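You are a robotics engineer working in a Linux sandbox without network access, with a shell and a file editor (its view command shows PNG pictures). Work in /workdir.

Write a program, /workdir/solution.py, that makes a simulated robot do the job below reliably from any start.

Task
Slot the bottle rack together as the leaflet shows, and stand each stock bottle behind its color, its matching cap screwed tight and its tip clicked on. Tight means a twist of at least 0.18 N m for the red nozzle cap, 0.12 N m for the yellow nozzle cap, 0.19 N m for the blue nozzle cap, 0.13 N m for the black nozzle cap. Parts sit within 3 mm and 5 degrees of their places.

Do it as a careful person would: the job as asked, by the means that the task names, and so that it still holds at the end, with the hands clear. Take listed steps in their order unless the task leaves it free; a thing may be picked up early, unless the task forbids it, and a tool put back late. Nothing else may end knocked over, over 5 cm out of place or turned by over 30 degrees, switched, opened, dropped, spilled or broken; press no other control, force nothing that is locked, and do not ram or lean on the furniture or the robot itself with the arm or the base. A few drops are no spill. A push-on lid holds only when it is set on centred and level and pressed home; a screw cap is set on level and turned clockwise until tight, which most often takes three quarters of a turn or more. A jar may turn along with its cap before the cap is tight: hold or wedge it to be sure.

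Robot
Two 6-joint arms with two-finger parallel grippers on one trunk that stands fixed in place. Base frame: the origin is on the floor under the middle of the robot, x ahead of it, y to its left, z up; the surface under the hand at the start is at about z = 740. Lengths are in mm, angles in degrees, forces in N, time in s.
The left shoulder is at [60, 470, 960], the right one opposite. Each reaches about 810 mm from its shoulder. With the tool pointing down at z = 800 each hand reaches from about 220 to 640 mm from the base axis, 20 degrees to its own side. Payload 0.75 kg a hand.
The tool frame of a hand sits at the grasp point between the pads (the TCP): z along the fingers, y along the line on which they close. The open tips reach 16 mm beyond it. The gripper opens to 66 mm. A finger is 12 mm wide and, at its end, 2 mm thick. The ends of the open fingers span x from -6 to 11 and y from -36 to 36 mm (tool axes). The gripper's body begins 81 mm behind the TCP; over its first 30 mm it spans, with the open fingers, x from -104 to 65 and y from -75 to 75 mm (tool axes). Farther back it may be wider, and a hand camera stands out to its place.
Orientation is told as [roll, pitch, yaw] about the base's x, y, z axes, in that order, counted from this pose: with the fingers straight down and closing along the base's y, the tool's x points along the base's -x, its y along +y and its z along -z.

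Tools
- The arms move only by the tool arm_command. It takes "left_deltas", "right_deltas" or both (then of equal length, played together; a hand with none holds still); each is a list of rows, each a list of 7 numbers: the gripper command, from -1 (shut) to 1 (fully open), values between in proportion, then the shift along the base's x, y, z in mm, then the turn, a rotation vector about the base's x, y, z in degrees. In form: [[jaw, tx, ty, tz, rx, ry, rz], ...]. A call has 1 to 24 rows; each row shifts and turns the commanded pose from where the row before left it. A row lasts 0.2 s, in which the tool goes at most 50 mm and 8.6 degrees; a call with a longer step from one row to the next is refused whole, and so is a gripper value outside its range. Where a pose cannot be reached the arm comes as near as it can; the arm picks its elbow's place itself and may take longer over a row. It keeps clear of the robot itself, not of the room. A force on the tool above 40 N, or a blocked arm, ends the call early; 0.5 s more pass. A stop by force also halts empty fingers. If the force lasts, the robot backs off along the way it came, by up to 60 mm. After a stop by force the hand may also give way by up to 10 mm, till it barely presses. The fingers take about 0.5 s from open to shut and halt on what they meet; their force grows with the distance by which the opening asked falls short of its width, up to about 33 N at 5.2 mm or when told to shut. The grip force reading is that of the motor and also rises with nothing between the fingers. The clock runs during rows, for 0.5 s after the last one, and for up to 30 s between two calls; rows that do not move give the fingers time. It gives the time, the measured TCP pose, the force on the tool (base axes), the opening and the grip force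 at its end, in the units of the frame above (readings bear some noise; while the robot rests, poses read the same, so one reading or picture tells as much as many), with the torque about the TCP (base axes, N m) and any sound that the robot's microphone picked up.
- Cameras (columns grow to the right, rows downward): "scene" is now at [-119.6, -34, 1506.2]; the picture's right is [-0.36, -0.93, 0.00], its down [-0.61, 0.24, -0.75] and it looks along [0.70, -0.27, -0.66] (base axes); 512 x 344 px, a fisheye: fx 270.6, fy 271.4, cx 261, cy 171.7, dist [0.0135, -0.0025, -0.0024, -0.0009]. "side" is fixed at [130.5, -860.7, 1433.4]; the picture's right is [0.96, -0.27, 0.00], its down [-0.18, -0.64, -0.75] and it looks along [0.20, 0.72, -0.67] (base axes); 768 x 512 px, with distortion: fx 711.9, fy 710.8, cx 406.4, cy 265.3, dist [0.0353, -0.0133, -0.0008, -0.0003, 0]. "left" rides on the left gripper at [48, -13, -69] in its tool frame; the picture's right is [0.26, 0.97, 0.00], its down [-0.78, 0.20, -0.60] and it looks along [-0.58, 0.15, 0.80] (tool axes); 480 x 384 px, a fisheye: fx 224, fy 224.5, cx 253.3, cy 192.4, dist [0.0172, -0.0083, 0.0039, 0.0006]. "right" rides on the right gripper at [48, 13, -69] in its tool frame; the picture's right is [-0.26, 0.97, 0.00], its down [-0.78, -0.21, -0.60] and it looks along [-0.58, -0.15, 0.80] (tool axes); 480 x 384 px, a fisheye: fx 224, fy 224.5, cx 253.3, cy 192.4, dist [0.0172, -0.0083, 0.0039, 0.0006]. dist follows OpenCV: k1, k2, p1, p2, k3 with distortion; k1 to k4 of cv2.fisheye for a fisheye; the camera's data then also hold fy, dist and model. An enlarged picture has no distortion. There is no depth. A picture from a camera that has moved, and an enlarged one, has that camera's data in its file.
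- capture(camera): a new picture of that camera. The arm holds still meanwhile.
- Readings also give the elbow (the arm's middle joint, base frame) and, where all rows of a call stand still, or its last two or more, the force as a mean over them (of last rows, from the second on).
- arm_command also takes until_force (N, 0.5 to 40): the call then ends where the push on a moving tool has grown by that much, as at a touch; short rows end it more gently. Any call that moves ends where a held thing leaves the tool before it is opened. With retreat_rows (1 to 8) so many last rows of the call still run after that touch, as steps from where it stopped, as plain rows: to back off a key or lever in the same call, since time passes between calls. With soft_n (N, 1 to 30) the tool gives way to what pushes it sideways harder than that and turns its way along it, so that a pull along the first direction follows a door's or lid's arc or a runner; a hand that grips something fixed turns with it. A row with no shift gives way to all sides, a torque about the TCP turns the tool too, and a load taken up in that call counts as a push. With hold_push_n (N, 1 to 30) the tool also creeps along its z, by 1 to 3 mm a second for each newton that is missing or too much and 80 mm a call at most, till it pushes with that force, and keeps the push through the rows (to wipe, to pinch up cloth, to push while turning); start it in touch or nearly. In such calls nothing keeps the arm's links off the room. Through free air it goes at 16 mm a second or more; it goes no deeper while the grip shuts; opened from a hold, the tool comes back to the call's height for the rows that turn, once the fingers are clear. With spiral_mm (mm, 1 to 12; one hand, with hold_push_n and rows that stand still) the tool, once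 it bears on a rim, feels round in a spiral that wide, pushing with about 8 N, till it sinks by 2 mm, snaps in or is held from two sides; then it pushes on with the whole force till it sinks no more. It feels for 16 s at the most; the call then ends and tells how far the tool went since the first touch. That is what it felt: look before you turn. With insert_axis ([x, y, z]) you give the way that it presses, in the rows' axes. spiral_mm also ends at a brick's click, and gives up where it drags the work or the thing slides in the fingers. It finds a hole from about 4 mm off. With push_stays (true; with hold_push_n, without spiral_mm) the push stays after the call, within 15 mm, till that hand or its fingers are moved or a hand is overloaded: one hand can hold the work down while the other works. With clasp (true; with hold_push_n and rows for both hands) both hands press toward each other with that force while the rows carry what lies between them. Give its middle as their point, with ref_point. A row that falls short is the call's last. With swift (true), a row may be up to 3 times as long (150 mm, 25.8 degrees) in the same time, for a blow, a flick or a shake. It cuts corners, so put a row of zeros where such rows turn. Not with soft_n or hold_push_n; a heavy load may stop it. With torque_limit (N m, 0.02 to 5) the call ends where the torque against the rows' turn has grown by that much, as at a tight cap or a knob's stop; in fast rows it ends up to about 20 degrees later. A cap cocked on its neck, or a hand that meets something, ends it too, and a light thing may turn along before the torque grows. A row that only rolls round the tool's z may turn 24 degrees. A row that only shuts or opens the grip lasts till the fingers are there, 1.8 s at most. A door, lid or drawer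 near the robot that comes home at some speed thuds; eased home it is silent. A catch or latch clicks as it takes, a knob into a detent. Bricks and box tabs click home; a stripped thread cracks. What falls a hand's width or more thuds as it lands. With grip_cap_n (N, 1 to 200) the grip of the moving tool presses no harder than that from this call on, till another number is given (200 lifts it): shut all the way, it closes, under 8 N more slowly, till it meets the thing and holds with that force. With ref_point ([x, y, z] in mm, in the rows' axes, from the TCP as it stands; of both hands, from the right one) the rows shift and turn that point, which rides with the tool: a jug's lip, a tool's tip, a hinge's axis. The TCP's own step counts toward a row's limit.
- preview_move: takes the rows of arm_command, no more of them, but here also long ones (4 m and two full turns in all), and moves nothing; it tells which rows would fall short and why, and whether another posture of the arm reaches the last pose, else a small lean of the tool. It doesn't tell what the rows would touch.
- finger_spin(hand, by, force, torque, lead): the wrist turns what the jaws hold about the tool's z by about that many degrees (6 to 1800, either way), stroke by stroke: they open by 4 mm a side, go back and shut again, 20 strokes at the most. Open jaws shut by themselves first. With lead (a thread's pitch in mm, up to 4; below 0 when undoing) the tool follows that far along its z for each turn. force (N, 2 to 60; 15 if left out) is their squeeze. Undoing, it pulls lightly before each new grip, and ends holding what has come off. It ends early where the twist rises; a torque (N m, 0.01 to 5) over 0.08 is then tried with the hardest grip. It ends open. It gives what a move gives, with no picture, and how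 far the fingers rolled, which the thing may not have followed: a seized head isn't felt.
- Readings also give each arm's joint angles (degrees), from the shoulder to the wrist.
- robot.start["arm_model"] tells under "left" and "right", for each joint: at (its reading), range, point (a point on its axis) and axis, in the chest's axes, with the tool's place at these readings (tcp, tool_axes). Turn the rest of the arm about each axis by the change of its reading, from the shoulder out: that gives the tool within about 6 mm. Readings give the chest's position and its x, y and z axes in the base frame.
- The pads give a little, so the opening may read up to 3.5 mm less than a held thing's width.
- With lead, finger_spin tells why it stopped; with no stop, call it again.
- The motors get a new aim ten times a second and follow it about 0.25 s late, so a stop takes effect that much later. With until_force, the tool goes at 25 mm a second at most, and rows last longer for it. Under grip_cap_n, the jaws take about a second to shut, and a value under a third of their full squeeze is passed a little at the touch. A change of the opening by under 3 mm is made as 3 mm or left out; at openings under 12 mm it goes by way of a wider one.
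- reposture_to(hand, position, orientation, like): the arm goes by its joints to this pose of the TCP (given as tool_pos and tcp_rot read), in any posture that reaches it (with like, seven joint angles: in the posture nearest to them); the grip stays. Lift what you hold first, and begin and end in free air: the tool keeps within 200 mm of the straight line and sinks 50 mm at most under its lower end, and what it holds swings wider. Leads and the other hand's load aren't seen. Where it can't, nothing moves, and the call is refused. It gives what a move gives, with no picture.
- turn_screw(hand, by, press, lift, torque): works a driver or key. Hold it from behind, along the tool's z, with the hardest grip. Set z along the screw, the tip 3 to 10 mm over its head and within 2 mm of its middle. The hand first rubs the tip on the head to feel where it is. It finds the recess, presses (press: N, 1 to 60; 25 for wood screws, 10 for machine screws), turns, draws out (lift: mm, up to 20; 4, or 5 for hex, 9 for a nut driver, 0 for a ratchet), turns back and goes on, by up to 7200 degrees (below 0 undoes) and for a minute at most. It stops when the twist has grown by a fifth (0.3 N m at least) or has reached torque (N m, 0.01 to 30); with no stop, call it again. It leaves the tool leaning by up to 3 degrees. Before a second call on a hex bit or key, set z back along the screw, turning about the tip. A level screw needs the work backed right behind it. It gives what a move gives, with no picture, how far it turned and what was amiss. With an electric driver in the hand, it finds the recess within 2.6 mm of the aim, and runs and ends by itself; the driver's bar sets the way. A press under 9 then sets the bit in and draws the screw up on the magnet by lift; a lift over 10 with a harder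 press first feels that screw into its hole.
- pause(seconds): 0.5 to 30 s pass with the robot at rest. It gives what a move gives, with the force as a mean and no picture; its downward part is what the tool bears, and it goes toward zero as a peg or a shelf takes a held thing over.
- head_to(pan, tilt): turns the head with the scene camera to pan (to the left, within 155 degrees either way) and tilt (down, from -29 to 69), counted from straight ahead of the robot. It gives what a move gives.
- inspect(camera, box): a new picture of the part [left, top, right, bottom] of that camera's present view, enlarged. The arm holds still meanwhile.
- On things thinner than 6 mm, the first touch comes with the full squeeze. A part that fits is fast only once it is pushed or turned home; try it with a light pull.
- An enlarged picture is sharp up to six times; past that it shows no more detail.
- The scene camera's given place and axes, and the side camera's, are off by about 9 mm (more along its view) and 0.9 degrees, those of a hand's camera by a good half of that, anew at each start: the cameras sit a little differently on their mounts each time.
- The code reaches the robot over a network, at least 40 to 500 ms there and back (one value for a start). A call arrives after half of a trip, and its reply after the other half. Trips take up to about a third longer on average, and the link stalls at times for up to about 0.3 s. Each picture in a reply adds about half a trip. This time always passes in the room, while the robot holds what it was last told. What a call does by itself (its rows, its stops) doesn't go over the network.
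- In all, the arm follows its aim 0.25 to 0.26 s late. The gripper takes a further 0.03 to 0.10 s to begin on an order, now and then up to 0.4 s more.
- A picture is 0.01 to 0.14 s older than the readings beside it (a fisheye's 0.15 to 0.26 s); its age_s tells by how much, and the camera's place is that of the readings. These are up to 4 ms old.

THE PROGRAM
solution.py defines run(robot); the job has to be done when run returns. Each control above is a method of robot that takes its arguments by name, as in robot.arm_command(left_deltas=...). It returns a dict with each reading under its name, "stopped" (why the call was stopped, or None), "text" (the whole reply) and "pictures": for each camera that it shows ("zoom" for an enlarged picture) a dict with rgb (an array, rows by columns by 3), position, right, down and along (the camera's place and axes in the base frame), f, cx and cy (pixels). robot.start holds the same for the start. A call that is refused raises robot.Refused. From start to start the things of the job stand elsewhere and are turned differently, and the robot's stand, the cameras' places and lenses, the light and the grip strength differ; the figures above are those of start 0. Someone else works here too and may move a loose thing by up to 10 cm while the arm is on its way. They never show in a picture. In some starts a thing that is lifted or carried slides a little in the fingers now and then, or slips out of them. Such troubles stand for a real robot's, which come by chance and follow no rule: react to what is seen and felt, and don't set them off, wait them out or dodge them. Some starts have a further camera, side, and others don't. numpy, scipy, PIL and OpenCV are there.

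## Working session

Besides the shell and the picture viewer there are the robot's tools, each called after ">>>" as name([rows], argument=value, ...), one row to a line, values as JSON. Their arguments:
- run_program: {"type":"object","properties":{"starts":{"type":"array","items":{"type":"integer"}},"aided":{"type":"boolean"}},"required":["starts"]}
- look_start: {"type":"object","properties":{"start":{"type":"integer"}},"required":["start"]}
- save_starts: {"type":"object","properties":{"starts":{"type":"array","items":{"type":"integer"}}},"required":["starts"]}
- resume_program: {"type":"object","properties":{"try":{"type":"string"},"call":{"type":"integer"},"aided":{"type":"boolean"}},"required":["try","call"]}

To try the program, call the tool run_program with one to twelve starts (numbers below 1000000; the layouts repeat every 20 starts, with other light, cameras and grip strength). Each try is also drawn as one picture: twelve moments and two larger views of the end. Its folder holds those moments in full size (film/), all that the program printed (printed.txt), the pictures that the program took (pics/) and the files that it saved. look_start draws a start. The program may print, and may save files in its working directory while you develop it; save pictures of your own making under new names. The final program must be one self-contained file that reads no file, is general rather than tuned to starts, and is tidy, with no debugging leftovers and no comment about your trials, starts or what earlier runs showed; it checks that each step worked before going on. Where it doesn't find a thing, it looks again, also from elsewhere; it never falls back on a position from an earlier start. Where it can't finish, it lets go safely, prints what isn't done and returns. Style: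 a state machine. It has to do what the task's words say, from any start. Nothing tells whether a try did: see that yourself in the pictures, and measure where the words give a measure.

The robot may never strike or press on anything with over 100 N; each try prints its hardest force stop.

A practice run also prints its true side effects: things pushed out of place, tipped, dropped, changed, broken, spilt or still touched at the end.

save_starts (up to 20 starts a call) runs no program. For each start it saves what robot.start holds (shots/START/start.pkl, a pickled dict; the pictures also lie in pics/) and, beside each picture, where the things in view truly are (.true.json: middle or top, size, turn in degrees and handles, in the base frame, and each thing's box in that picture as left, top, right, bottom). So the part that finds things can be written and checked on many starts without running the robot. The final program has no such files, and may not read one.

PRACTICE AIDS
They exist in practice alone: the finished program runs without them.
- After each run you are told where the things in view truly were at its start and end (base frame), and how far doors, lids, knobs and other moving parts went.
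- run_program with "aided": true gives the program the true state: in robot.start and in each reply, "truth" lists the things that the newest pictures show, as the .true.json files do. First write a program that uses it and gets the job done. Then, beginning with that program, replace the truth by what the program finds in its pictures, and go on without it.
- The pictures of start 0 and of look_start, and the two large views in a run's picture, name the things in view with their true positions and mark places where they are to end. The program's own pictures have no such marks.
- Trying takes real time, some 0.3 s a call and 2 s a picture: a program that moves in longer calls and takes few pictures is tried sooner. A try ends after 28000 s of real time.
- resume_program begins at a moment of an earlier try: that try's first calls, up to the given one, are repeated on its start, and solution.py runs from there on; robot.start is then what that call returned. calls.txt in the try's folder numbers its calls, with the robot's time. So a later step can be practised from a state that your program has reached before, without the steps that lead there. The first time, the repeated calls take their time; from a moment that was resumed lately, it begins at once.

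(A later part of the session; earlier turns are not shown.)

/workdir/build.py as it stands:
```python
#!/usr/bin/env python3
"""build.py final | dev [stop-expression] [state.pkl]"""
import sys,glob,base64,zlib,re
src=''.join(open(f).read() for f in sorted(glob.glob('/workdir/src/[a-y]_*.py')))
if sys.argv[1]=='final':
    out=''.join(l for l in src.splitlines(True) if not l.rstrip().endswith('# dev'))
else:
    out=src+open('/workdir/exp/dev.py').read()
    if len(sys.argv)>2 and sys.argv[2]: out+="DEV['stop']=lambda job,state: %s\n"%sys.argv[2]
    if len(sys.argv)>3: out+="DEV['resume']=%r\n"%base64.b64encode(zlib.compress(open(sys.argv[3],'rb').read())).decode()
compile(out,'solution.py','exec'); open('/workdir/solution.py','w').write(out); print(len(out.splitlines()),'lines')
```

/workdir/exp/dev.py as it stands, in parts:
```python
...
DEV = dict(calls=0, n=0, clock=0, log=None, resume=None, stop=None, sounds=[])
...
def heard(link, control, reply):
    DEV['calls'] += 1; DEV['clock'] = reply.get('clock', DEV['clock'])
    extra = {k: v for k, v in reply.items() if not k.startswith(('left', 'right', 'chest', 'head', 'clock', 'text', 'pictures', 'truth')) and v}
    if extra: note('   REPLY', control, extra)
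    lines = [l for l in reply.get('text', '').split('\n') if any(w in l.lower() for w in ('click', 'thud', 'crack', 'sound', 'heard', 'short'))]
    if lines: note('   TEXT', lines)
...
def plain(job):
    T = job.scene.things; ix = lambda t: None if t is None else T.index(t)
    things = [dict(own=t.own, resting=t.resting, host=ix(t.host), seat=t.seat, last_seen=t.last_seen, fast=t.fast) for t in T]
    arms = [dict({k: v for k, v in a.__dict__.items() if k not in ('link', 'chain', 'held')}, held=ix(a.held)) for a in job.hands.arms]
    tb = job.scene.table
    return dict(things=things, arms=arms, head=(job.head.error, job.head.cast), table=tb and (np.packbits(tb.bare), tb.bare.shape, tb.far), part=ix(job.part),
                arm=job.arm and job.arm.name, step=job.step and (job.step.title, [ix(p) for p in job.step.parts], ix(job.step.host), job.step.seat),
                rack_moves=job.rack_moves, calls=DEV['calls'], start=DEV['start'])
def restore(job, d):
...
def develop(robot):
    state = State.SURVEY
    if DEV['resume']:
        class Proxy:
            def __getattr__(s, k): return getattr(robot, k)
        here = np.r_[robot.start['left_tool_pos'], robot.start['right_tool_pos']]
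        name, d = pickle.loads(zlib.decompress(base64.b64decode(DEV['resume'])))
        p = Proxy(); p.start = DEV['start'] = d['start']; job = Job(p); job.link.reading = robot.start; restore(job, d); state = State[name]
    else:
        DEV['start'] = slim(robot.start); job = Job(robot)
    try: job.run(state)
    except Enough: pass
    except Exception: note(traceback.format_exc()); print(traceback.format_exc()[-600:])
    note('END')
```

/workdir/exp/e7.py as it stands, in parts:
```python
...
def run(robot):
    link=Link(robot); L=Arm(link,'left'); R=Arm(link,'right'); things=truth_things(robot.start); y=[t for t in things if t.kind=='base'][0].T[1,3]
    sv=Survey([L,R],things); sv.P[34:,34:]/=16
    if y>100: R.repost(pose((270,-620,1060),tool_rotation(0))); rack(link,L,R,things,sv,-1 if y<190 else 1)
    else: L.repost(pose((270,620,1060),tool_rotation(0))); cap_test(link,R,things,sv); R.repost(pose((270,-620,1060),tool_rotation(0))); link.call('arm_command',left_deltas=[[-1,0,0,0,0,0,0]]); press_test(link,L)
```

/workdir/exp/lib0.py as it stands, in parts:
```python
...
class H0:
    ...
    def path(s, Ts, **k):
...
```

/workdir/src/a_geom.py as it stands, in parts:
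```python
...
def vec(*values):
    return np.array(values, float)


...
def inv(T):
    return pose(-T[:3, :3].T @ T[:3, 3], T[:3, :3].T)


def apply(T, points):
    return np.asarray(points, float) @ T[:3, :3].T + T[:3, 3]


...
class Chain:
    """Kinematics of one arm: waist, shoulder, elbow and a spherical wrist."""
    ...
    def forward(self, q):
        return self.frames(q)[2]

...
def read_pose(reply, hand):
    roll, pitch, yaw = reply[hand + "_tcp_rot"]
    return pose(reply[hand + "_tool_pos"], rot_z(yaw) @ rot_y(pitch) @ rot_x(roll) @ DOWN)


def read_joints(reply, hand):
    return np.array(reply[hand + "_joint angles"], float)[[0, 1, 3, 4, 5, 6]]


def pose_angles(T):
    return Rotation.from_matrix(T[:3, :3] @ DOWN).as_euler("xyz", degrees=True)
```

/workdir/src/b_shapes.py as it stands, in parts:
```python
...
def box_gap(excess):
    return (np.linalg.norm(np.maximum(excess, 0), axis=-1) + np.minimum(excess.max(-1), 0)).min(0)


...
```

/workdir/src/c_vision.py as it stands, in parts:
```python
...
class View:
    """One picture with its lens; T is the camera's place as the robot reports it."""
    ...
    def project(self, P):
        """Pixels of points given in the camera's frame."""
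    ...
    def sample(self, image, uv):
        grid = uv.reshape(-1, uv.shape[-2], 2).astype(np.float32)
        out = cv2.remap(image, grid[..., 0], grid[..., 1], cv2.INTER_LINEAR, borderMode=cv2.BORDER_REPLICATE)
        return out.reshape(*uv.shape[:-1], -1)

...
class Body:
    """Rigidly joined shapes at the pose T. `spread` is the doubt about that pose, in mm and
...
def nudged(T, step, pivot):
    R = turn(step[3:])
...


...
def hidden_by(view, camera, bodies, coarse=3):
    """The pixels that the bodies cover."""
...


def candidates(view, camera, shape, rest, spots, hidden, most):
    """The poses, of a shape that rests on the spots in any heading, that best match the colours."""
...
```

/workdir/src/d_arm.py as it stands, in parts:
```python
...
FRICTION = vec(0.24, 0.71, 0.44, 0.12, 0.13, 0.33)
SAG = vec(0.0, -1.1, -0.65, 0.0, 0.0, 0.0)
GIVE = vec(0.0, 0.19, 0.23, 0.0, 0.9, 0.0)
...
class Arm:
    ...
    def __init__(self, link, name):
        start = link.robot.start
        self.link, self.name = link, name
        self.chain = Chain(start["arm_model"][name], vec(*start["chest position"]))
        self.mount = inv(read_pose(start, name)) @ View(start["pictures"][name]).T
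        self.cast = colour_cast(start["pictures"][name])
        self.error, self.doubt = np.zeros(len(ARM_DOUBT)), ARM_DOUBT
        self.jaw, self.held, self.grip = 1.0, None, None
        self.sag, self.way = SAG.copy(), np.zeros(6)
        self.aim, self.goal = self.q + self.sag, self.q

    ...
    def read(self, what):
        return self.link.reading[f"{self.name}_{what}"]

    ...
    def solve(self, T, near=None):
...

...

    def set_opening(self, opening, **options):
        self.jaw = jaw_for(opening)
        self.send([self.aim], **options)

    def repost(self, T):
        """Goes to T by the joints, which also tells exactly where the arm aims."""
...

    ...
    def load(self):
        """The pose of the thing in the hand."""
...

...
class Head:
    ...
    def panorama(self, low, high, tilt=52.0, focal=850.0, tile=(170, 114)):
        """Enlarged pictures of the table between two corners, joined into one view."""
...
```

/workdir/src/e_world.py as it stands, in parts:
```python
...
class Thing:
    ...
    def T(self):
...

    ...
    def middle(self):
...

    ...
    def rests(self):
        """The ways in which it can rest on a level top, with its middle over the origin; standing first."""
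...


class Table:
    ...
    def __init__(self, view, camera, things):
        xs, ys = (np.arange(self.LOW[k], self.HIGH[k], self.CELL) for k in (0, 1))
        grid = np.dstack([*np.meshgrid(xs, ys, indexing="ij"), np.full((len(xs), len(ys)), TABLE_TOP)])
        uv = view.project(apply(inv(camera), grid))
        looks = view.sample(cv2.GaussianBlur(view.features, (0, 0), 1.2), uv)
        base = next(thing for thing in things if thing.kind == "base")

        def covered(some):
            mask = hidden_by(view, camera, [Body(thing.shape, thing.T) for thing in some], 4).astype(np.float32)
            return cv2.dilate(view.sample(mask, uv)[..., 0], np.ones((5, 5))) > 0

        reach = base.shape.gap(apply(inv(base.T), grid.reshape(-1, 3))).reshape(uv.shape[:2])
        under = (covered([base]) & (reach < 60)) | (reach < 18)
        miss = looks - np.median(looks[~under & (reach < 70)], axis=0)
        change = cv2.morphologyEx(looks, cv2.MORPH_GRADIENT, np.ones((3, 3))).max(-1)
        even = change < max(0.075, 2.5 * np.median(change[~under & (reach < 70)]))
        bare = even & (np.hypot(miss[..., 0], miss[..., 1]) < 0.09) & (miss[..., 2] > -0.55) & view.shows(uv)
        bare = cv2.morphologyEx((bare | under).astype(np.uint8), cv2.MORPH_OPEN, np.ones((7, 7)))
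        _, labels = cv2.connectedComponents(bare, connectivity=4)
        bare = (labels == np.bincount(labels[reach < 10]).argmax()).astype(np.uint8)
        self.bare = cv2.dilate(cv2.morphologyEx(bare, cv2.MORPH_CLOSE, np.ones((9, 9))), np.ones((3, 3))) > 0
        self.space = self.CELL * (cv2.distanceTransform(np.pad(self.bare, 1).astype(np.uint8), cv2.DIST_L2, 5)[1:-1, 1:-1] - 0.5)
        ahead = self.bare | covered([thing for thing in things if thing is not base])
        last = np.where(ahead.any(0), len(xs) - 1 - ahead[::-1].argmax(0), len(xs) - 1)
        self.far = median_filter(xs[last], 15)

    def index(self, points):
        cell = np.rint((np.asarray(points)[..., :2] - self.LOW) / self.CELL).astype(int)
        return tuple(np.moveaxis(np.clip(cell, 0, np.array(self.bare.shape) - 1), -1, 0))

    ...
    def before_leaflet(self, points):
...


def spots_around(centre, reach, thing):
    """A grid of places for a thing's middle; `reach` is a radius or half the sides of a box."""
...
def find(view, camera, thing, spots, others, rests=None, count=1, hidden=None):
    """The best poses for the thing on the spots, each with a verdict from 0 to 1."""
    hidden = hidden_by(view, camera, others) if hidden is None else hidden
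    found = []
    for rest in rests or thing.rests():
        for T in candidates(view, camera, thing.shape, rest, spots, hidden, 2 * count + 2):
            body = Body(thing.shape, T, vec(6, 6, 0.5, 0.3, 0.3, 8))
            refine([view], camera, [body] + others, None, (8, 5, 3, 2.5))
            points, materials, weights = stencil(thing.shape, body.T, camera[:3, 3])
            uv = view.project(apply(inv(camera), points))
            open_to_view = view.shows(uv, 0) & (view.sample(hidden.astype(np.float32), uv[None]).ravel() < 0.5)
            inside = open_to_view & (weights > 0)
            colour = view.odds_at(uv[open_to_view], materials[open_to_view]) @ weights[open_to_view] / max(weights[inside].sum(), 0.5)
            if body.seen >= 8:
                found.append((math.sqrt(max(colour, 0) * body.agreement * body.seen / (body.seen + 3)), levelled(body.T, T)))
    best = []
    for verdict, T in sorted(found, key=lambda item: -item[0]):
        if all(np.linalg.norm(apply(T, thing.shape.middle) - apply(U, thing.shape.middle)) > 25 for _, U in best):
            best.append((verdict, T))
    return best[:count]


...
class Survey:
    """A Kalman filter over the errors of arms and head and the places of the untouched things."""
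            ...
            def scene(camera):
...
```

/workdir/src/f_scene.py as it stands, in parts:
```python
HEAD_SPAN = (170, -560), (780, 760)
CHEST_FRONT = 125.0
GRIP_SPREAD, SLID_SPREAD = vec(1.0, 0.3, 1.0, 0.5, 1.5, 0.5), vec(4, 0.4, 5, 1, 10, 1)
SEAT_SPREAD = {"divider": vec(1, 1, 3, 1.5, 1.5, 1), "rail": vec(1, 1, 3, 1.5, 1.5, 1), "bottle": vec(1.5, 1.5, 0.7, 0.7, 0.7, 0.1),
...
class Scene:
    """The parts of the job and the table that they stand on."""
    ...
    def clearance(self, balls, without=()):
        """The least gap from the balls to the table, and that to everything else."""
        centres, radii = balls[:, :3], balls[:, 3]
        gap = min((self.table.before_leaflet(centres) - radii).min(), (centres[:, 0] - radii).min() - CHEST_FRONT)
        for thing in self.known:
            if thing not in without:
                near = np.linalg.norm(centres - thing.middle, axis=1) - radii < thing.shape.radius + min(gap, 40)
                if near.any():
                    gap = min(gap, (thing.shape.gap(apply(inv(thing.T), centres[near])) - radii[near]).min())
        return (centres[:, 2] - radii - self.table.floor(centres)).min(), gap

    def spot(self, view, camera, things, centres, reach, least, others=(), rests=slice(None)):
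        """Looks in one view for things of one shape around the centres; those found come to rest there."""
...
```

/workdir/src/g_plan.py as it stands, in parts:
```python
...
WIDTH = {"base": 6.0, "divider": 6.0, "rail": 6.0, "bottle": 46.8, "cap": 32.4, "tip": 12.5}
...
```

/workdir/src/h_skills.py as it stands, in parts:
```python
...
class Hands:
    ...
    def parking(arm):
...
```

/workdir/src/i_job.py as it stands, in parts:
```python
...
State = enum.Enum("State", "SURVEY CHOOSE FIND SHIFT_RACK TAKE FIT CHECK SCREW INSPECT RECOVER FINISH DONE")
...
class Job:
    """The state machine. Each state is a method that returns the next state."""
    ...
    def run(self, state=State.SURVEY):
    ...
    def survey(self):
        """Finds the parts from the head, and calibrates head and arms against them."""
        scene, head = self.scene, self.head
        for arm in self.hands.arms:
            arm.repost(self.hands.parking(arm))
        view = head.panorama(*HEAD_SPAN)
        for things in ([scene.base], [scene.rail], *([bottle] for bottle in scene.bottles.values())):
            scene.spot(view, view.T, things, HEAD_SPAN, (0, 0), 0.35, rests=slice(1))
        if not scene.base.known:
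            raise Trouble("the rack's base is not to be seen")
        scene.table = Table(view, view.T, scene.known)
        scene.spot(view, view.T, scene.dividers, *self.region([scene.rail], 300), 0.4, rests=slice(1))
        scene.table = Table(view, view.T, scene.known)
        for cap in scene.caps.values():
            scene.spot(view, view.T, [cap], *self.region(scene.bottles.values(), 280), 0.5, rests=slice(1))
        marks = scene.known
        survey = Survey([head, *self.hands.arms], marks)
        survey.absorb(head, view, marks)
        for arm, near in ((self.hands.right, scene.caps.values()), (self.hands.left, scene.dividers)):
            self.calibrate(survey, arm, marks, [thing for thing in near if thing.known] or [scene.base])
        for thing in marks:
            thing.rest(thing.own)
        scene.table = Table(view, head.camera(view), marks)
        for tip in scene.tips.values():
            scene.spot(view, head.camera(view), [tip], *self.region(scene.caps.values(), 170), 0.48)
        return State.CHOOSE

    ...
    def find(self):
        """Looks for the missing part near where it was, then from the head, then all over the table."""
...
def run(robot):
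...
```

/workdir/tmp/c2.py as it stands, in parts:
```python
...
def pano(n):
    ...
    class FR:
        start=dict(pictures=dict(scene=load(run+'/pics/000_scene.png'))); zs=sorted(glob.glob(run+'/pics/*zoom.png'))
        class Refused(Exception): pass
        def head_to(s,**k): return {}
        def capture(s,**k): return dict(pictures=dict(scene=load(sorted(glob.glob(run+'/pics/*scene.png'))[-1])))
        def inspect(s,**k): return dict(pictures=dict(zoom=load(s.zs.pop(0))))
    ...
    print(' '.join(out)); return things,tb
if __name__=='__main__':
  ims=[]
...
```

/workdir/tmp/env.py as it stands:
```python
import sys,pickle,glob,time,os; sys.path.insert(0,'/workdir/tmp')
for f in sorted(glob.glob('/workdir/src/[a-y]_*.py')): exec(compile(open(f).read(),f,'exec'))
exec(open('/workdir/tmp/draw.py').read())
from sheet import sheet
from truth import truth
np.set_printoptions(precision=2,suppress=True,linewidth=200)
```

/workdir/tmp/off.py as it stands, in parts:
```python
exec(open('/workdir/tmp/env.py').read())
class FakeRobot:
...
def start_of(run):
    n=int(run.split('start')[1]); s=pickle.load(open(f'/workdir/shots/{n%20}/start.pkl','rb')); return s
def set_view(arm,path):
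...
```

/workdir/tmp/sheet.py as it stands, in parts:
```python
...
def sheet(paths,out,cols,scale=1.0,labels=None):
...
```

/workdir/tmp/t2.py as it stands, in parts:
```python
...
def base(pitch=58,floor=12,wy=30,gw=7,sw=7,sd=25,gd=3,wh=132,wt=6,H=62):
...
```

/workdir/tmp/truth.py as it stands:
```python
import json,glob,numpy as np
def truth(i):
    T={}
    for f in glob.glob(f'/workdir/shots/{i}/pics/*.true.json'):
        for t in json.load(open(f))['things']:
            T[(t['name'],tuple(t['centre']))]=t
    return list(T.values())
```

```bash
cd /workdir; export OMP_NUM_THREADS=1 OPENBLAS_NUM_THREADS=1; cat > tmp/mock.py <<'E'
exec(open('/workdir/tmp/env.py').read()); exec(open('/workdir/exp/dev.py').read())
os.makedirs('/tmp/mock',exist_ok=True)
class Mock:
    class Refused(Exception): pass
    def __init__(s,n):
        s.start=pickle.load(open(f'/workdir/shots/{n%20}/start.pkl','rb')); s.r={k:v for k,v in s.start.items() if k.startswith(('left','right'))}; s.r.update(stopped=None,clock=0)
        s.ch={h:Chain(s.start['arm_model'][h],vec(*s.start['chest position'])) for h in ('left','right')}; s.cmd={}; s.run=f'/workdir/runs/016_start{n}'; s.zs=sorted(glob.glob(s.run+'/pics/*zoom.png'))
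    def set(s,h):
        q=s.ch[h].solve(s.cmd[h],read_joints(s.r,h)); assert q is not None,'unreachable'
        q=q-SAG; T=s.ch[h].forward(q); s.r=dict(s.r); s.r.update({h+'_tool_pos':T[:3,3],h+'_tcp_rot':pose_angles(T),h+'_joint angles':np.insert(q,2,0)}); return s.r
    def reposture_to(s,hand,position,orientation,like):
        s.cmd[hand]=read_pose({'x_tool_pos':position,'x_tcp_rot':orientation},'x'); s.r[hand+'_joint angles']=like; return s.set(hand)
    def arm_command(s,**k):
        h='left' if 'left_deltas' in k else 'right'
        for row in k[h+'_deltas']:
            s.cmd[h]=nudged(s.cmd[h],np.array(row[1:]),s.cmd[h][:3,3]); s.set(h); s.r['clock']+=.2
        s.r['clock']+=.8; w=WIDTH[s.job.part.kind] if s.job.part else 0
        s.r[h+'_opening']=(row[0]+1)*33 or w; return s.r
    def head_to(s,**k): return {}
    def capture(s,camera): return dict(pictures={camera:load(sorted(glob.glob(s.run+'/pics/*scene.png'))[-1]) if camera=='scene' else s.start['pictures'][camera]})
    def inspect(s,**k): return dict(pictures=dict(zoom=load(s.zs.pop(0))))
def fakelook(self,arm,*t,**k): arm.link.robot.r['clock']+=1.5; return []
Scene.look=fakelook
Survey.seat_camera=lambda *a:True
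_abs=Survey.absorb; Survey.absorb=lambda s,eye,v,t,f=1500: [1]
FRICTION*=0; GIVE*=0
if __name__=='__main__':
  for n in map(int,sys.argv[1:]):
    os.makedirs(f'/tmp/mock/{n}',exist_ok=True); os.chdir(f'/tmp/mock/{n}'); DEV.update(log=None,calls=0,start=None)
    m=Mock(n); job=m.job=Job(m); t0=time.time()
    if os.path.exists('survey.pkl'):
        for a in job.hands.arms: a.repost(job.hands.parking(a))
        d=pickle.load(open('survey.pkl','rb')); d['arms']=[dict(held=None)]*2; restore(job,d)
    else:
        job.survey(); pickle.dump(plain(job),open('survey.pkl','wb'))
    print('##',n,[t.name for t in job.scene.things if not t.known],[t.name for t in job.scene.known if not t.stands],round(time.time()-t0))
    try: job.run(State.CHOOSE)
    except Exception: print(traceback.format_exc()[-700:])
    print('clock',round(m.r['clock']),'calls',DEV['calls'],'cpu',round(time.time()-t0))
E
(timeout 550 python3 tmp/mock.py 100 > tmp/m_a.txt 2>&1 &  timeout 550 python3 tmp/mock.py 105 > tmp/m_b.txt 2>&1; wait); cat tmp/m_a.txt tmp/m_b.txt; grep -E "plan|rack|spot|calib" /tmp/mock/100/log.txt | cut -c1-200
```

```text
## 100 [] ['yellow tip', 'black tip'] 22
Trouble: there is no way to take the yellow tip to its place
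Trouble: there is no way to take the yellow tip to its place
Trouble: there is no way to take the yellow tip to its place
Trouble: there is no way to take the yellow tip to its place
Trouble: there is no way to take the yellow tip to its place
Trouble: there is no way to take the yellow tip to its place
Trouble: there is no way to take the yellow tip to its place
Not done: click the yellow tip on
Not done: click the blue tip on
Not done: click the black tip on
clock 1301 calls 625 cpu 37
## 105 ['blue bottle'] ['yellow tip'] 21
~~~~~~^^^^^^^^^^^^^^
  File "/workdir/src/i_job.py", line 24, in run
    state = getattr(self, state.name.lower())()
  File "/workdir/src/i_job.py", line 186, in find
    view = self.head.panorama(*HEAD_SPAN)
  File "/workdir/src/d_arm.py", line 255, in panorama
    part = self.link.call("inspect", camera="scene", box=[*corner.tolist(), *(corner + tile).tolist()])
  File "/workdir/src/d_arm.py", line 38, in call
    reply = getattr(self.robot, control)(**arguments)
  File "/workdir/tmp/mock.py", line 21, in inspect
    def inspect(s,**k): return dict(pictures=dict(zoom=load(s.zs.pop(0))))
                                                            ~~~~~~~~^^^
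IndexError: pop from empty list

clock 442 calls 202 cpu 31
[10 0] spot base [(0.85, [385.0, -37.0, 740.0], 1)]
[10 0] spot rail [(0.5, [393.0, 374.0, 748.0], 1)]
[10 0] spot red bottle [(0.86, [495.0, -292.0, 748.0], 1)]
[10 0] spot yellow bottle [(0.86, [409.0, -301.0, 748.0], 1)]
[10 0] spot blue bottle [(0.88, [506.0, -393.0, 748.0], 1)]
[10 0] spot black bottle [(0.85, [418.0, -393.0, 748.0], 1)]
[10 0] spot divider [(0.72, [472.0, 281.0, 748.0], 1), (0.71, [321.0, 301.0, 748.0], 1), (0.68, [474.0, 226.0, 748.0], 1), (0.66, [323.0, 246.0, 748.0], 1), (0.65, [325.0, 191.0, 748.0], 1)]
[10 0] spot red cap [(0.88, [316.0, -331.0, 748.0], 1)]
[10 0] spot yellow cap [(0.85, [329.0, -452.0, 748.0], 1)]
[10 0] spot blue cap [(0.9, [310.0, -271.0, 748.0], 1)]
[10 0] spot black cap [(0.76, [323.0, -391.0, 748.0], 1)]
[12 3] calibrate right 0 True 1 [0. 0. 0. 0. 0. 0. 0. 0. 0. 0. 0. 0. 0. 0. 0. 0. 0.] [0.8 0.7 0.6 2.5 1.5 2.5]
[14 7] calibrate right 1 True 2 [0. 0. 0. 0. 0. 0. 0. 0. 0. 0. 0. 0. 0. 0. 0. 0. 0.] [0.8 0.7 0.6 2.5 1.5 2.5]
[16 12] calibrate right 2 True 3 [0. 0. 0. 0. 0. 0. 0. 0. 0. 0. 0. 0. 0. 0. 0. 0. 0.] [0.8 0.7 0.6 2.5 1.5 2.5]
[18 15] calibrate right 3 True 4 [0. 0. 0. 0. 0. 0. 0. 0. 0. 0. 0. 0. 0. 0. 0. 0. 0.] [0.8 0.7 0.6 2.5 1.5 2.5]
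[20 19] calibrate right 4 True 5 [0. 0. 0. 0. 0. 0. 0. 0. 0. 0. 0. 0. 0. 0. 0. 0. 0.] [0.8 0.7 0.6 2.5 1.5 2.5]
[22 23] calibrate right 5 True 6 [0. 0. 0. 0. 0. 0. 0. 0. 0. 0. 0. 0. 0. 0. 0. 0. 0.] [0.8 0.7 0.6 2.5 1.5 2.5]
[26 34] calibrate left 0 True 1 [0. 0. 0. 0. 0. 0. 0. 0. 0. 0. 0. 0. 0. 0. 0. 0. 0.] [0.8 0.7 0.6 2.5 1.5 2.5]
[28 37] calibrate left 1 True 2 [0. 0. 0. 0. 0. 0. 0. 0. 0. 0. 0. 0. 0. 0. 0. 0. 0.] [0.8 0.7 0.6 2.5 1.5 2.5]
[30 42] calibrate left 2 True 3 [0. 0. 0. 0. 0. 0. 0. 0. 0. 0. 0. 0. 0. 0. 0. 0. 0.] [0.8 0.7 0.6 2.5 1.5 2.5]
[32 45] calibrate left 3 True 4 [0. 0. 0. 0. 0. 0. 0. 0. 0. 0. 0. 0. 0. 0. 0. 0. 0.] [0.8 0.7 0.6 2.5 1.5 2.5]
[34 49] calibrate left 4 True 5 [0. 0. 0. 0. 0. 0. 0. 0. 0. 0. 0. 0. 0. 0. 0. 0. 0.] [0.8 0.7 0.6 2.5 1.5 2.5]
[36 53] calibrate left 5 True 6 [0. 0. 0. 0. 0. 0. 0. 0. 0. 0. 0. 0. 0. 0. 0. 0. 0.] [0.8 0.7 0.6 2.5 1.5 2.5]
[36 53] spot red tip [(0.83, [249.0, -461.0, 748.0], 1)]
[36 53] spot yellow tip [(0.78, [250.0, -407.0, 754.0], 0)]
[36 53] spot blue tip [(0.84, [237.0, -340.0, 748.0], 1)]
[36 53] spot black tip [(0.71, [207.0, -265.0, 754.0], 0)]
[36 53] rack right [360.  30. 740.] -150.0 3.7872528548334223 30.327232129224214 600.7044458927214
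[52 90] plan divider left 5.3 [31. 36. 88. -0. 56. 34.] [ 44.  53.  56.  -0.  72. 164.] 0
[76 148] plan divider left 7.6 [  48.   22.  114.   -0.   44. -129.] [ 50.  51.  58.  -0.  71. -10.] 0
[99 203] plan divider left 5.7 [ 39.  19. 119.  -0.  42.  41.] [56. 50. 61. -0. 69. -4.] 0
[121 251] plan divider left 5.5 [ 31.  15. 126.  -0.  39.  33.] [62. 49. 62. -0. 69.  2.] 0
[143 298] plan divider left 5.4 [24. 35. 90. -0. 55. 26.] [68. 51. 60. -0. 70.  8.] 0
[165 346] plan rail left 2.2 [ 15.  23. 114.  -0.  43.  17.] [ 59.  41.  79.  -0.  60. -91.] 0
[187 396] STATE TAKE stand the red bottle in the rack 
[187 396] plan red bottle right 8.6 [ 28.  53.  56. -15.  99. 152.] [55. 52. 58.  5. 39. -8.] 32
[195 420] STATE FIT stand the red bottle in the rack 
[204 442] STATE CHECK stand the red bottle in the rack 
[204 442] STATE TAKE stand the yellow bottle in the rack 
[204 442] plan yellow bottle right 5.8 [ 31.  16. 119. -19.  36.  61.] [58. 51. 55.  1. 59. -3.] 15
[210 459] STATE FIT stand the yellow bottle in the rack 
[218 477] STATE CHECK stand the yellow bottle in the rack 
[218 477] STATE TAKE stand the blue bottle in the rack 
[218 477] plan blue bottle right 2.3 [10. 31. 92.  0. 57. -2.] [60. 51. 53.  0. 76.  0.] 0
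[224 494] STATE FIT stand the blue bottle in the rack 
[232 513] STATE CHECK stand the blue bottle in the rack 
[232 513] STATE TAKE stand the black bottle in the rack 
[232 513] plan black bottle right 0.2 [ 12.  18. 114.   0.  47.   6.] [64. 40. 74.  0. 66.  4.] 0
[238 530] STATE FIT stand the black bottle in the rack 
[246 549] STATE CHECK stand the black bottle in the rack 
[246 549] plan red cap right 9.1 [ 41.  31. 115. -20.  63. 159.] [55. 48. 57.  4. 43. -8.] 32
[262 588] plan yellow cap right 6.8 [  8.  21. 128.  -8.  45. 164.] [58. 48. 52.  1. 65. -3.] 15
[278 629] plan blue cap right 3.4 [ 39.  21. 127.   0.  33.  -6.] [60. 49. 49.  0. 82.  0.] 0
[292 663] plan black cap right 3.8 [ 17.  16. 136.   0.  28.   2.] [64. 37. 71.  0. 72.  4.] 0
[580 1223] plan red tip right 9.6 [ 23.  20. 139. -25.  50. 164.] [55. 46. 56.  4. 46. -7.] 32
```

```bash
cd /workdir; export OMP_NUM_THREADS=1 OPENBLAS_NUM_THREADS=1; grep spot /tmp/mock/105/log.txt | cut -c1-150 | head -8; cat > tmp/q1.py <<'E'
exec(open('/workdir/tmp/env.py').read())
ims=[]
for f in ('shots/0/pics/000_side.png',sorted(glob.glob('runs/016_start100/pics/*scene.png'))[-1]):
    p=load(f); v=View(p); k=1 if 'side' in f else 1.5
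    im=cv2.resize(v.rgb[:,:,::-1],None,fx=k,fy=k); im=np.clip(im.astype(float)**0.6*9.2,0,255).astype(np.uint8)
    for (x,z),c in (((125,740),(0,255,0)),((150,800),(0,0,255)),((125,860),(255,0,0)),((100,900),(0,255,255))):
        for y in range(-600,600,20):
            u,w=v.project(apply(inv(v.T),vec(x,y,z)))*k; cv2.circle(im,(int(u),int(w)),1,c,-1)
    for z in range(700,1000,20):
        u,w=v.project(apply(inv(v.T),vec(60,-470,z)))*k; cv2.circle(im,(int(u),int(w)),2,(255,0,255) if z%100 else (255,255,255),-1)
    ims.append(im)
sheet(ims,'tmp/s2.png',2)
E
python3 tmp/q1.py
```

```text
[10 0] spot base [(0.86, [459.0, 180.0, 740.0], 1)]
[10 0] spot rail [(0.63, [468.0, 573.0, 748.0], 1)]
[10 0] spot red bottle [(0.67, [610.0, -112.0, 748.0], 1)]
[10 0] spot yellow bottle [(0.88, [511.0, -99.0, 748.0], 1)]
[10 0] spot blue bottle [(0.29, [413.0, -49.0, 748.0], 1)]
[10 0] spot black bottle [(0.84, [509.0, -198.0, 748.0], 1)]
[10 0] spot divider [(0.66, [397.0, 500.0, 748.0], 1), (0.64, [399.0, 446.0, 748.0], 1), (0.64, [547.0, 482.0, 748.0], 1), (0.61, [549.0, 428.0, 748.0
[10 0] spot red cap [(0.89, [416.0, -116.0, 748.0], 1)]
```

View /workdir/tmp/s2.png

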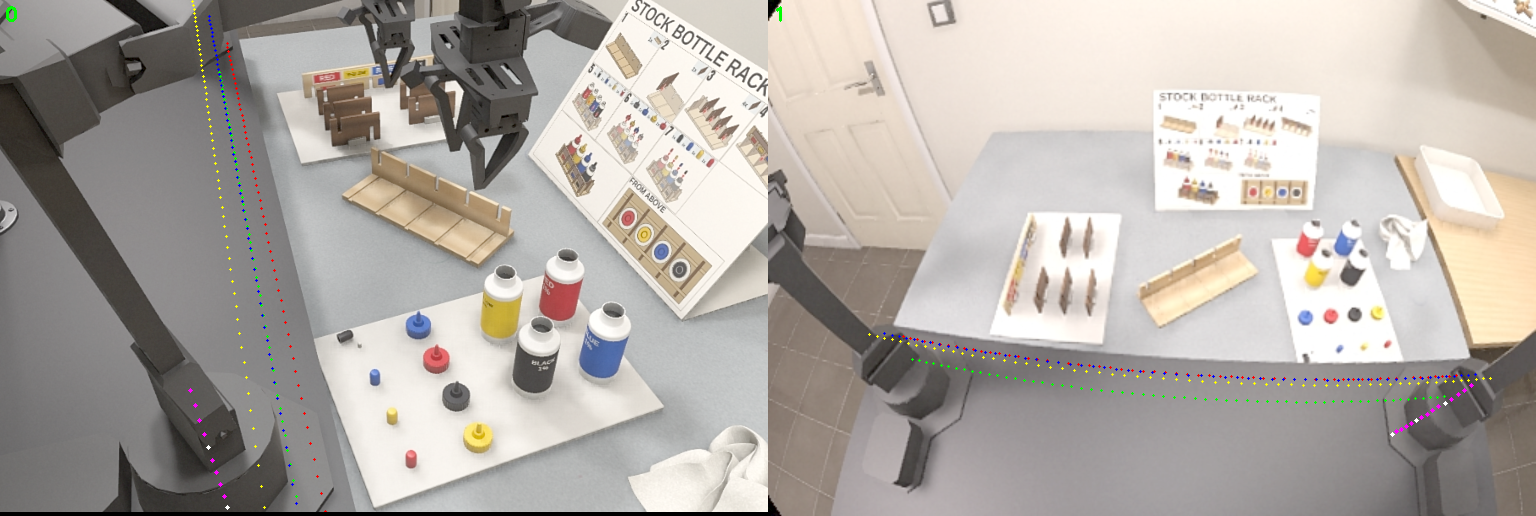

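```bash
cd /workdir; export OMP_NUM_THREADS=1 OPENBLAS_NUM_THREADS=1; python3 - <<'E'
p='src/f_scene.py'; s=open(p).read()
s=s.replace("CHEST_FRONT = 125.0\n","PLATFORM_FRONT, PLATFORM_TOP, SHOULDERS, SHOULDER_RADIUS = 172.0, 848.0, vec(60, 470), 70.0\n")
s=s.replace('''        gap = min((self.table.before_leaflet(centres) - radii).min(), (centres[:, 0] - radii).min() - CHEST_FRONT)
''','''        platform = box_gap((centres[:, ::2] - (PLATFORM_FRONT, PLATFORM_TOP))[None])
        shoulder = np.hypot(centres[:, 0] - SHOULDERS[0], np.abs(centres[:, 1]) - SHOULDERS[1]) - SHOULDER_RADIUS
        gap = (np.minimum.reduce([self.table.before_leaflet(centres), platform, shoulder]) - radii).min()
''')
open(p,'w').write(s)
E
cat > tmp/q2.py <<'E'
exec(open('/workdir/tmp/mock.py').read().split("if __name__")[0])
os.chdir('/tmp/mock'); m=Mock(105); job=Job(m); v=job.head.panorama(*HEAD_SPAN); t=job.scene.bottles['blue']
xy=spots_around((475,100),(305,660),t); sp=np.c_[xy,np.full(len(xy),748)]; hid=np.zeros((v.height,v.width),bool)
for T in candidates(v,v.T,t.shape,t.rests()[0],sp,hid,6): print(T[:3,3])
print([(round(a,2),T[:3,3]) for a,T in find(v,v.T,t,sp,[],t.rests()[:1],3)])
E
python3 tmp/q2.py
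```

```text
[413.94 -57.52 748.  ]
[ 329.36 -112.56  748.  ]
[773.83 180.29 748.  ]
[760.41 -39.7  748.  ]
[747.32 169.72 748.  ]
[505.95 574.2  748.  ]
[(0.64, array([ 594.57, -199.69,  748.  ])), (0.34, array([413.95, -58.68, 748.  ])), (0.22, array([740.11, 162.71, 748.  ]))]
```

```bash
cd /workdir; export OMP_NUM_THREADS=1 OPENBLAS_NUM_THREADS=1; python3 - <<'E'
p='src/i_job.py'; s=open(p).read()
s=s.replace('''        for things in ([scene.base], [scene.rail], *([bottle] for bottle in scene.bottles.values())):
            scene.spot(view, view.T, things, HEAD_SPAN, (0, 0), 0.35, rests=slice(1))
''','''        for thing in 2 * [scene.base, scene.rail, *scene.bottles.values()]:
            if not thing.known:
                scene.spot(view, view.T, [thing], HEAD_SPAN, (0, 0), 0.5 if thing.round else 0.35, rests=slice(1))
''')
open(p,'w').write(s)
p='src/e_world.py'; s=open(p).read()
s=s.replace("hidden, 2 * count + 2)","hidden, 2 * count + 4)")
open(p,'w').write(s)
E
rm -rf /tmp/mock/*; (timeout 550 python3 tmp/mock.py 105 102 103 > tmp/m_a.txt 2>&1 &  timeout 550 python3 tmp/mock.py 108 110 114 > tmp/m_b.txt 2>&1; wait); cat tmp/m_a.txt tmp/m_b.txt | uniq; grep -hE "\] rack" /tmp/mock/*/log.txt | cut -c1-200; ./build.py dev
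```

```text
## 105 [] ['yellow tip'] 21
clock 1402 calls 657 cpu 41
Traceback (most recent call last):
  File "/workdir/tmp/mock.py", line 35, in <module>
    job.survey(); pickle.dump(plain(job),open('survey.pkl','wb'))
    ~~~~~~~~~~^^
  File "/workdir/src/i_job.py", line 67, in survey
    self.calibrate(survey, arm, marks, [thing for thing in near if thing.known] or [scene.base])
    ~~~~~~~~~~~~~~^^^^^^^^^^^^^^^^^^^^^^^^^^^^^^^^^^^^^^^^^^^^^^^^^^^^^^^^^^^^^^^^^^^^^^^^^^^^^^
  File "/workdir/src/i_job.py", line 89, in calibrate
    self.hands.travel(arm, T)
    ~~~~~~~~~~~~~~~~~^^^^^^^^
  File "/workdir/src/h_skills.py", line 78, in travel
    self.planner.travel(arm, T)
    ~~~~~~~~~~~~~~~~~~~^^^^^^^^
  File "/workdir/src/g_plan.py", line 128, in travel
    raise Trouble(f"the {arm.name} arm finds no free way to {T[:3, 3].round()}")
Trouble: the left arm finds no free way to [484. 147. 901.]
Traceback (most recent call last):
  File "/workdir/tmp/mock.py", line 35, in <module>
    job.survey(); pickle.dump(plain(job),open('survey.pkl','wb'))
    ~~~~~~~~~~^^
  File "/workdir/src/i_job.py", line 67, in survey
    self.calibrate(survey, arm, marks, [thing for thing in near if thing.known] or [scene.base])
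    ~~~~~~~~~~~~~~^^^^^^^^^^^^^^^^^^^^^^^^^^^^^^^^^^^^^^^^^^^^^^^^^^^^^^^^^^^^^^^^^^^^^^^^^^^^^^
  File "/workdir/src/i_job.py", line 89, in calibrate
    self.hands.travel(arm, T)
    ~~~~~~~~~~~~~~~~~^^^^^^^^
  File "/workdir/src/h_skills.py", line 78, in travel
    self.planner.travel(arm, T)
    ~~~~~~~~~~~~~~~~~~~^^^^^^^^
  File "/workdir/src/g_plan.py", line 128, in travel
    raise Trouble(f"the {arm.name} arm finds no free way to {T[:3, 3].round()}")
Trouble: the left arm finds no free way to [501.  28. 904.]
[37 57] rack left [390.  90. 740.] 7.499999999999999 4.379369957321582 100.73608729641533 297.2937778603296
2218 lines
```

```bash
cd /workdir; export OMP_NUM_THREADS=1 OPENBLAS_NUM_THREADS=1; python3 - <<'E'
p='src/e_world.py'; s=open(p).read()
a=s.index("        ahead = self.bare | covered("); b=s.index("    def index(self")
s=s[:a]+'''        last = median_filter(xs[-1 - self.bare[::-1].argmax(0)] * self.bare.any(0), 9)
        foot = np.flatnonzero((last > base.T[0, 3] + 30) & (np.abs(np.roll(last, 6) - np.roll(last, -6)) < 24))
        self.far = np.full(len(ys), self.HIGH[0])
        if len(foot):
            nearest = foot[np.abs(ys[:, None] - ys[foot]).argmin(1)]
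            self.far = np.where(np.abs(ys - ys[nearest]) < 150, last[nearest], self.far)
        for thing in things:
            beside = np.abs(ys - thing.middle[1]) < 40
            self.far[beside] = np.maximum(self.far[beside], thing.middle[0] + 35)

'''+s[b:]
s=s.replace('''        def covered(some):
            mask = hidden_by(view, camera, [Body(thing.shape, thing.T) for thing in some], 4).astype(np.float32)
            return cv2.dilate(view.sample(mask, uv)[..., 0], np.ones((5, 5))) > 0

''','''        covered = view.sample(hidden_by(view, camera, [Body(base.shape, base.T)], 4).astype(np.float32), uv)[..., 0]
''').replace("under = (covered([base]) & (reach < 60))","under = ((cv2.dilate(covered, np.ones((5, 5))) > 0) & (reach < 60))")
s=s.replace('''"base")

        covered''','''"base")
        covered''')
open(p,'w').write(s)
E
rm -rf /tmp/mock/*; (timeout 550 python3 tmp/mock.py 100 105 102 103 112 > tmp/m_a.txt 2>&1 &  timeout 550 python3 tmp/mock.py 108 110 114 117 119 > tmp/m_b.txt 2>&1; wait); cat tmp/m_a.txt tmp/m_b.txt | uniq | grep -v "Not done"; grep -E "\] rack" /tmp/mock/*/log.txt | cut -c10-200; ./build.py dev
python3 - <<'E'
import pickle,glob,numpy as np
for f in sorted(glob.glob('/tmp/mock/*/survey.pkl')): print(f[10:13],pickle.load(open(f,'rb'))['table'][2][50:400:12].astype(int).tolist())
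E
```

```text
## 100 [] ['yellow tip', 'black tip'] 24
Trouble: there is no way to take the yellow tip to its place
clock 1300 calls 625 cpu 43
## 105 [] ['yellow tip'] 20
clock 1402 calls 657 cpu 38
## 102 [] ['red tip', 'yellow tip', 'blue tip', 'black tip'] 20
Trouble: there is no way to take the red bottle to its place
clock 392 calls 203 cpu 27
## 103 [] ['red tip', 'black tip'] 20
Trouble: there is no way to take the red tip to its place
clock 1182 calls 582 cpu 39
## 112 [] [] 23
clock 1398 calls 664 cpu 43
## 108 ['divider'] ['red tip', 'yellow tip', 'blue tip'] 28
~~~~~~^^^^^^^^^^^^^^
  File "/workdir/src/i_job.py", line 24, in run
    state = getattr(self, state.name.lower())()
  File "/workdir/src/i_job.py", line 187, in find
    view = self.head.panorama(*HEAD_SPAN)
  File "/workdir/src/d_arm.py", line 255, in panorama
    part = self.link.call("inspect", camera="scene", box=[*corner.tolist(), *(corner + tile).tolist()])
  File "/workdir/src/d_arm.py", line 38, in call
    reply = getattr(self.robot, control)(**arguments)
  File "/workdir/tmp/mock.py", line 21, in inspect
    def inspect(s,**k): return dict(pictures=dict(zoom=load(s.zs.pop(0))))
                                                            ~~~~~~~~^^^
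IndexError: pop from empty list

clock 297 calls 145 cpu 34
## 110 ['divider', 'divider', 'divider', 'divider'] ['red tip', 'yellow tip'] 18
~~~~~~^^^^^^^^^^^^^^
  File "/workdir/src/i_job.py", line 24, in run
    state = getattr(self, state.name.lower())()
  File "/workdir/src/i_job.py", line 187, in find
    view = self.head.panorama(*HEAD_SPAN)
  File "/workdir/src/d_arm.py", line 255, in panorama
    part = self.link.call("inspect", camera="scene", box=[*corner.tolist(), *(corner + tile).tolist()])
  File "/workdir/src/d_arm.py", line 38, in call
    reply = getattr(self.robot, control)(**arguments)
  File "/workdir/tmp/mock.py", line 21, in inspect
    def inspect(s,**k): return dict(pictures=dict(zoom=load(s.zs.pop(0))))
                                                            ~~~~~~~~^^^
IndexError: pop from empty list

clock 140 calls 75 cpu 22
## 114 [] [] 19
clock 1422 calls 661 cpu 39
## 117 [] ['red tip', 'yellow tip', 'blue tip', 'black tip'] 18
Trouble: there is no way to take the divider to its place
clock 305 calls 158 cpu 34
## 119 ['red bottle'] ['red tip', 'yellow tip', 'black tip'] 26
Trouble: there is no way to take the divider to its place
clock 199 calls 115 cpu 37
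/100/log.txt:[36 53] rack right [360.  30. 740.] -150.0 3.7872528548334223 30.327232129224214 600.7044458927214
/102/log.txt:[37 57] rack left [340.  90. 740.] -90.00000000000001 2.7224299571532304 81.98798101899459 343.8934529522764
/105/log.txt:[37 57] rack left [390.  90. 740.] 7.499999999999999 4.379369957321582 100.73608729641533 297.2937778603296
/108/log.txt:[36 52] rack right [400.  50. 740.] -142.50000000000003 11.745772112402756 45.01151056824013 562.2124217931405
/110/log.txt:[36 53] rack left [360.  30. 740.] 37.5 4.648617460743265 25.22484266453588 211.316783651854
/112/log.txt:[36 54] rack right [380.  40. 740.] -142.50000000000003 11.572561876368255 30.122282301918577 346.50723577568886
/114/log.txt:[33 50] rack left [360.  90. 740.] 7.499999999999999 3.311289437392404 42.322555141225294 348.8106470512801
/117/log.txt:[36 53] rack left [400.  50. 740.] 37.5 4.5975625023144975 63.706613397686446 432.1342209922947
/119/log.txt:[37 56] rack left [380.  60. 740.] -142.50000000000003 4.401172682315886 42.588209489779295 451.9017775086554
2220 lines
100 [639, 639, 639, 639, 639, 636, 633, 627, 621, 621, 618, 612, 609, 603, 600, 600, 819, 819, 819, 819, 819, 819, 819, 819, 819, 819, 819, 819, 819, 819]
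102 [612, 819, 819, 819, 819, 819, 819, 819, 819, 819, 819, 819, 774, 771, 771, 768, 762, 759, 756, 756, 753, 750, 747, 747, 819, 819, 819, 819, 819, 819]
103 [819, 819, 819, 819, 819, 819, 819, 819, 696, 687, 675, 669, 657, 648, 639, 627, 618, 612, 600, 600, 819, 819, 819, 819, 819, 819, 819, 819, 819, 819]
105 [820, 820, 820, 820, 820, 820, 820, 735, 735, 735, 735, 729, 726, 723, 717, 708, 708, 702, 699, 696, 696, 699, 819, 819, 819, 819, 819, 819, 819, 819]
108 [819, 819, 819, 819, 819, 819, 819, 819, 819, 759, 753, 744, 738, 732, 723, 717, 711, 702, 693, 690, 690, 690, 690, 820, 820, 820, 820, 820, 820, 820]
110 [820, 820, 820, 820, 820, 820, 621, 621, 621, 621, 627, 636, 636, 654, 663, 675, 681, 690, 702, 708, 717, 819, 819, 819, 819, 819, 819, 819, 819, 819]
112 [820, 820, 820, 820, 820, 639, 639, 639, 639, 645, 654, 660, 672, 681, 690, 696, 708, 717, 726, 819, 819, 819, 819, 819, 819, 819, 819, 819, 819, 819]
114 [820, 820, 820, 820, 820, 820, 820, 820, 591, 591, 591, 591, 591, 594, 594, 597, 600, 600, 600, 603, 603, 609, 609, 819, 819, 819, 819, 819, 819, 819]
117 [820, 820, 820, 708, 708, 708, 708, 705, 708, 708, 708, 711, 714, 714, 714, 714, 717, 717, 720, 819, 819, 819, 819, 819, 819, 819, 819, 819, 819, 819]
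119 [820, 820, 820, 820, 820, 684, 684, 684, 684, 684, 687, 687, 693, 693, 696, 699, 702, 702, 705, 708, 708, 708, 819, 819, 819, 819, 819, 819, 819, 819]
```

```bash
cd /workdir; for n in 110 119 117 102; do echo $n; grep -E "spot|plan" /tmp/mock/$n/log.txt | grep -v "cap" | cut -c1-230| head -16; done; python3 - <<'E'
import pickle,glob,numpy as np,cv2,sys
sys.path.insert(0,'tmp'); from sheet import sheet
ims=[];L=[]
for f in sorted(glob.glob('/tmp/mock/*/survey.pkl')):
    b,sh,far=pickle.load(open(f,'rb'))['table']; m=np.unpackbits(b)[:sh[0]*sh[1]].reshape(sh)*160; ims.append(np.dstack([m[::-1,::-1]]*3).astype(np.uint8)); L.append(f[10:13])
sheet(ims,'tmp/s2.png',4,0.7,L)
E
```

```text
110
[10 0] spot base [(0.66, [428.0, 81.0, 740.0], 1)]
[10 0] spot rail [(0.4, [420.0, 547.0, 748.0], 1)]
[10 0] spot red bottle [(0.76, [547.0, -171.0, 748.0], 1)]
[10 0] spot yellow bottle [(0.79, [447.0, -189.0, 748.0], 1)]
[10 0] spot blue bottle [(0.75, [556.0, -269.0, 748.0], 1)]
[10 0] spot black bottle [(0.76, [472.0, -278.0, 748.0], 1)]
[10 0] spot divider [(0.44, [350.0, 472.0, 748.0], 1), (0.37, [503.0, 401.0, 748.0], 1), (0.33, [353.0, 416.0, 748.0], 1), (0.31, [357.0, 361.0, 748.0], 1), (0.2, [497.0, 458.0, 748.0], 1)]
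[36 53] spot red tip [(0.8, [304.0, -360.0, 754.0], 0)]
[36 53] spot yellow tip [(0.63, [312.0, -267.0, 754.0], 0)]
[36 53] spot blue tip [(0.8, [294.0, -217.0, 748.0], 1)]
[36 53] spot black tip [(0.55, [288.0, -158.0, 748.0], 1)]
[48 76] plan divider left 8.1 [ -1.  13. 130.  -0.  37.   4.] [  68.   47.   66.   -0.   67. -164.] 0
119
[10 0] spot base [(0.88, [487.0, 171.0, 740.0], 1)]
[10 0] spot rail [(0.7, [431.0, 579.0, 748.0], 1)]
[10 0] spot red bottle [(0.34, [376.0, -145.0, 748.0], 1)]
[10 0] spot yellow bottle [(0.91, [473.0, -152.0, 748.0], 1)]
[10 0] spot blue bottle [(0.83, [558.0, -252.0, 748.0], 1)]
[10 0] spot black bottle [(0.9, [473.0, -252.0, 748.0], 1)]
[10 0] spot red bottle [(0.33, [376.0, -145.0, 748.0], 1)]
[10 0] spot divider [(0.76, [364.0, 501.0, 748.0], 1), (0.71, [516.0, 493.0, 748.0], 1), (0.71, [376.0, 391.0, 748.0], 1), (0.66, [370.0, 446.0, 748.0], 1), (0.61, [522.0, 438.0, 748.0], 1)]
[37 56] spot red tip [(0.83, [306.0, -298.0, 754.0], 0)]
[37 56] spot yellow tip [(0.78, [307.0, -236.0, 754.0], 0)]
[37 56] spot blue tip [(0.83, [298.0, -172.0, 748.0], 1)]
[37 56] spot black tip [(0.77, [302.0, -105.0, 754.0], 0)]
[49 79] plan divider left 5.4 [ 13.  17. 122.  -0.  40.  20.] [ 40.  50.  61.  -0.  69. -12.] 0
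[71 128] plan divider left 5.1 [  4.  15. 126.  -0.  39.  10.] [46. 48. 65. -0. 67. -7.] 0
117
[10 0] spot base [(0.9, [452.0, 48.0, 740.0], 1)]
[10 0] spot rail [(0.57, [499.0, 442.0, 748.0], 1)]
[10 0] spot red bottle [(0.68, [616.0, -251.0, 748.0], 1)]
[10 0] spot yellow bottle [(0.85, [531.0, -249.0, 748.0], 1)]
[10 0] spot blue bottle [(0.76, [613.0, -351.0, 748.0], 1)]
[10 0] spot black bottle [(0.84, [527.0, -349.0, 748.0], 1)]
[10 0] spot divider [(0.65, [425.0, 313.0, 748.0], 1), (0.65, [424.0, 369.0, 748.0], 1), (0.63, [576.0, 346.0, 748.0], 1), (0.57, [426.0, 257.0, 748.0], 1), (0.56, [576.0, 290.0, 748.0], 1)]
[36 53] spot red tip [(0.72, [358.0, -391.0, 754.0], 0)]
[36 53] spot yellow tip [(0.57, [360.0, -331.0, 754.0], 0)]
[36 53] spot blue tip [(0.73, [362.0, -270.0, 754.0], 0)]
[36 53] spot black tip [(0.5, [369.0, -215.0, 754.0], 0)]
[48 75] plan divider left 4.6 [  30.   29.  101.   -0.   50. -149.] [63. 49. 63. -0. 68. 11.] 0
[70 125] plan divider left 4.6 [  23.   26.  107.   -0.   47. -156.] [57. 47. 67. -0. 66.  5.] 0
[92 177] plan divider left 4.6 [  19.   51.   59.   -0.   70. -160.] [51. 47. 67. -0. 66. -2.] 0
[114 229] plan divider left 4.8 [  15.   23.  112.   -0.   45. -164.] [45. 48. 65. -0. 67. -8.] 0
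102
[10 0] spot base [(0.88, [460.0, 165.0, 740.0], 1)]
[10 0] spot rail [(0.65, [513.0, 574.0, 748.0], 1)]
[10 0] spot red bottle [(0.33, [436.0, -165.0, 748.0], 1)]
[10 0] spot yellow bottle [(0.9, [539.0, -129.0, 748.0], 1)]
[10 0] spot blue bottle [(0.81, [639.0, -219.0, 748.0], 1)]
[10 0] spot black bottle [(0.79, [552.0, -229.0, 748.0], 1)]
[10 0] spot red bottle [(0.89, [626.0, -119.0, 748.0], 1)]
[10 0] spot divider [(0.73, [444.0, 496.0, 748.0], 1), (0.7, [605.0, 433.0, 748.0], 1), (0.7, [449.0, 441.0, 748.0], 1), (0.69, [599.0, 488.0, 748.0], 1), (0.68, [455.0, 387.0, 748.0], 1)]
[37 57] spot red tip [(0.79, [377.0, -313.0, 754.0], 0)]
[37 57] spot yellow tip [(0.66, [380.0, -234.0, 754.0], 0)]
[37 57] spot blue tip [(0.74, [373.0, -172.0, 754.0], 0)]
[37 57] spot black tip [(0.63, [366.0, -111.0, 754.0], 0)]
[49 78] plan divider left 5.9 [ 11.  28. 103.  -0.  49.  17.] [ 42.  25. 109.  -0.  46.  42.] 0
[71 126] plan divider left 5.9 [  4.  26. 107.  -0.  47.  10.] [48. 30. 98. -0. 51. 48.] 0
[93 173] plan divider left 5.9 [ -4.  25. 108.  -0.  47.   2.] [52. 37. 86. -0. 57. 52.] 0
[115 221] plan divider left 6.3 [ 4. 53. 55. -0. 72.  9.] [56. 45. 70. -0. 65. 56.] 0
```

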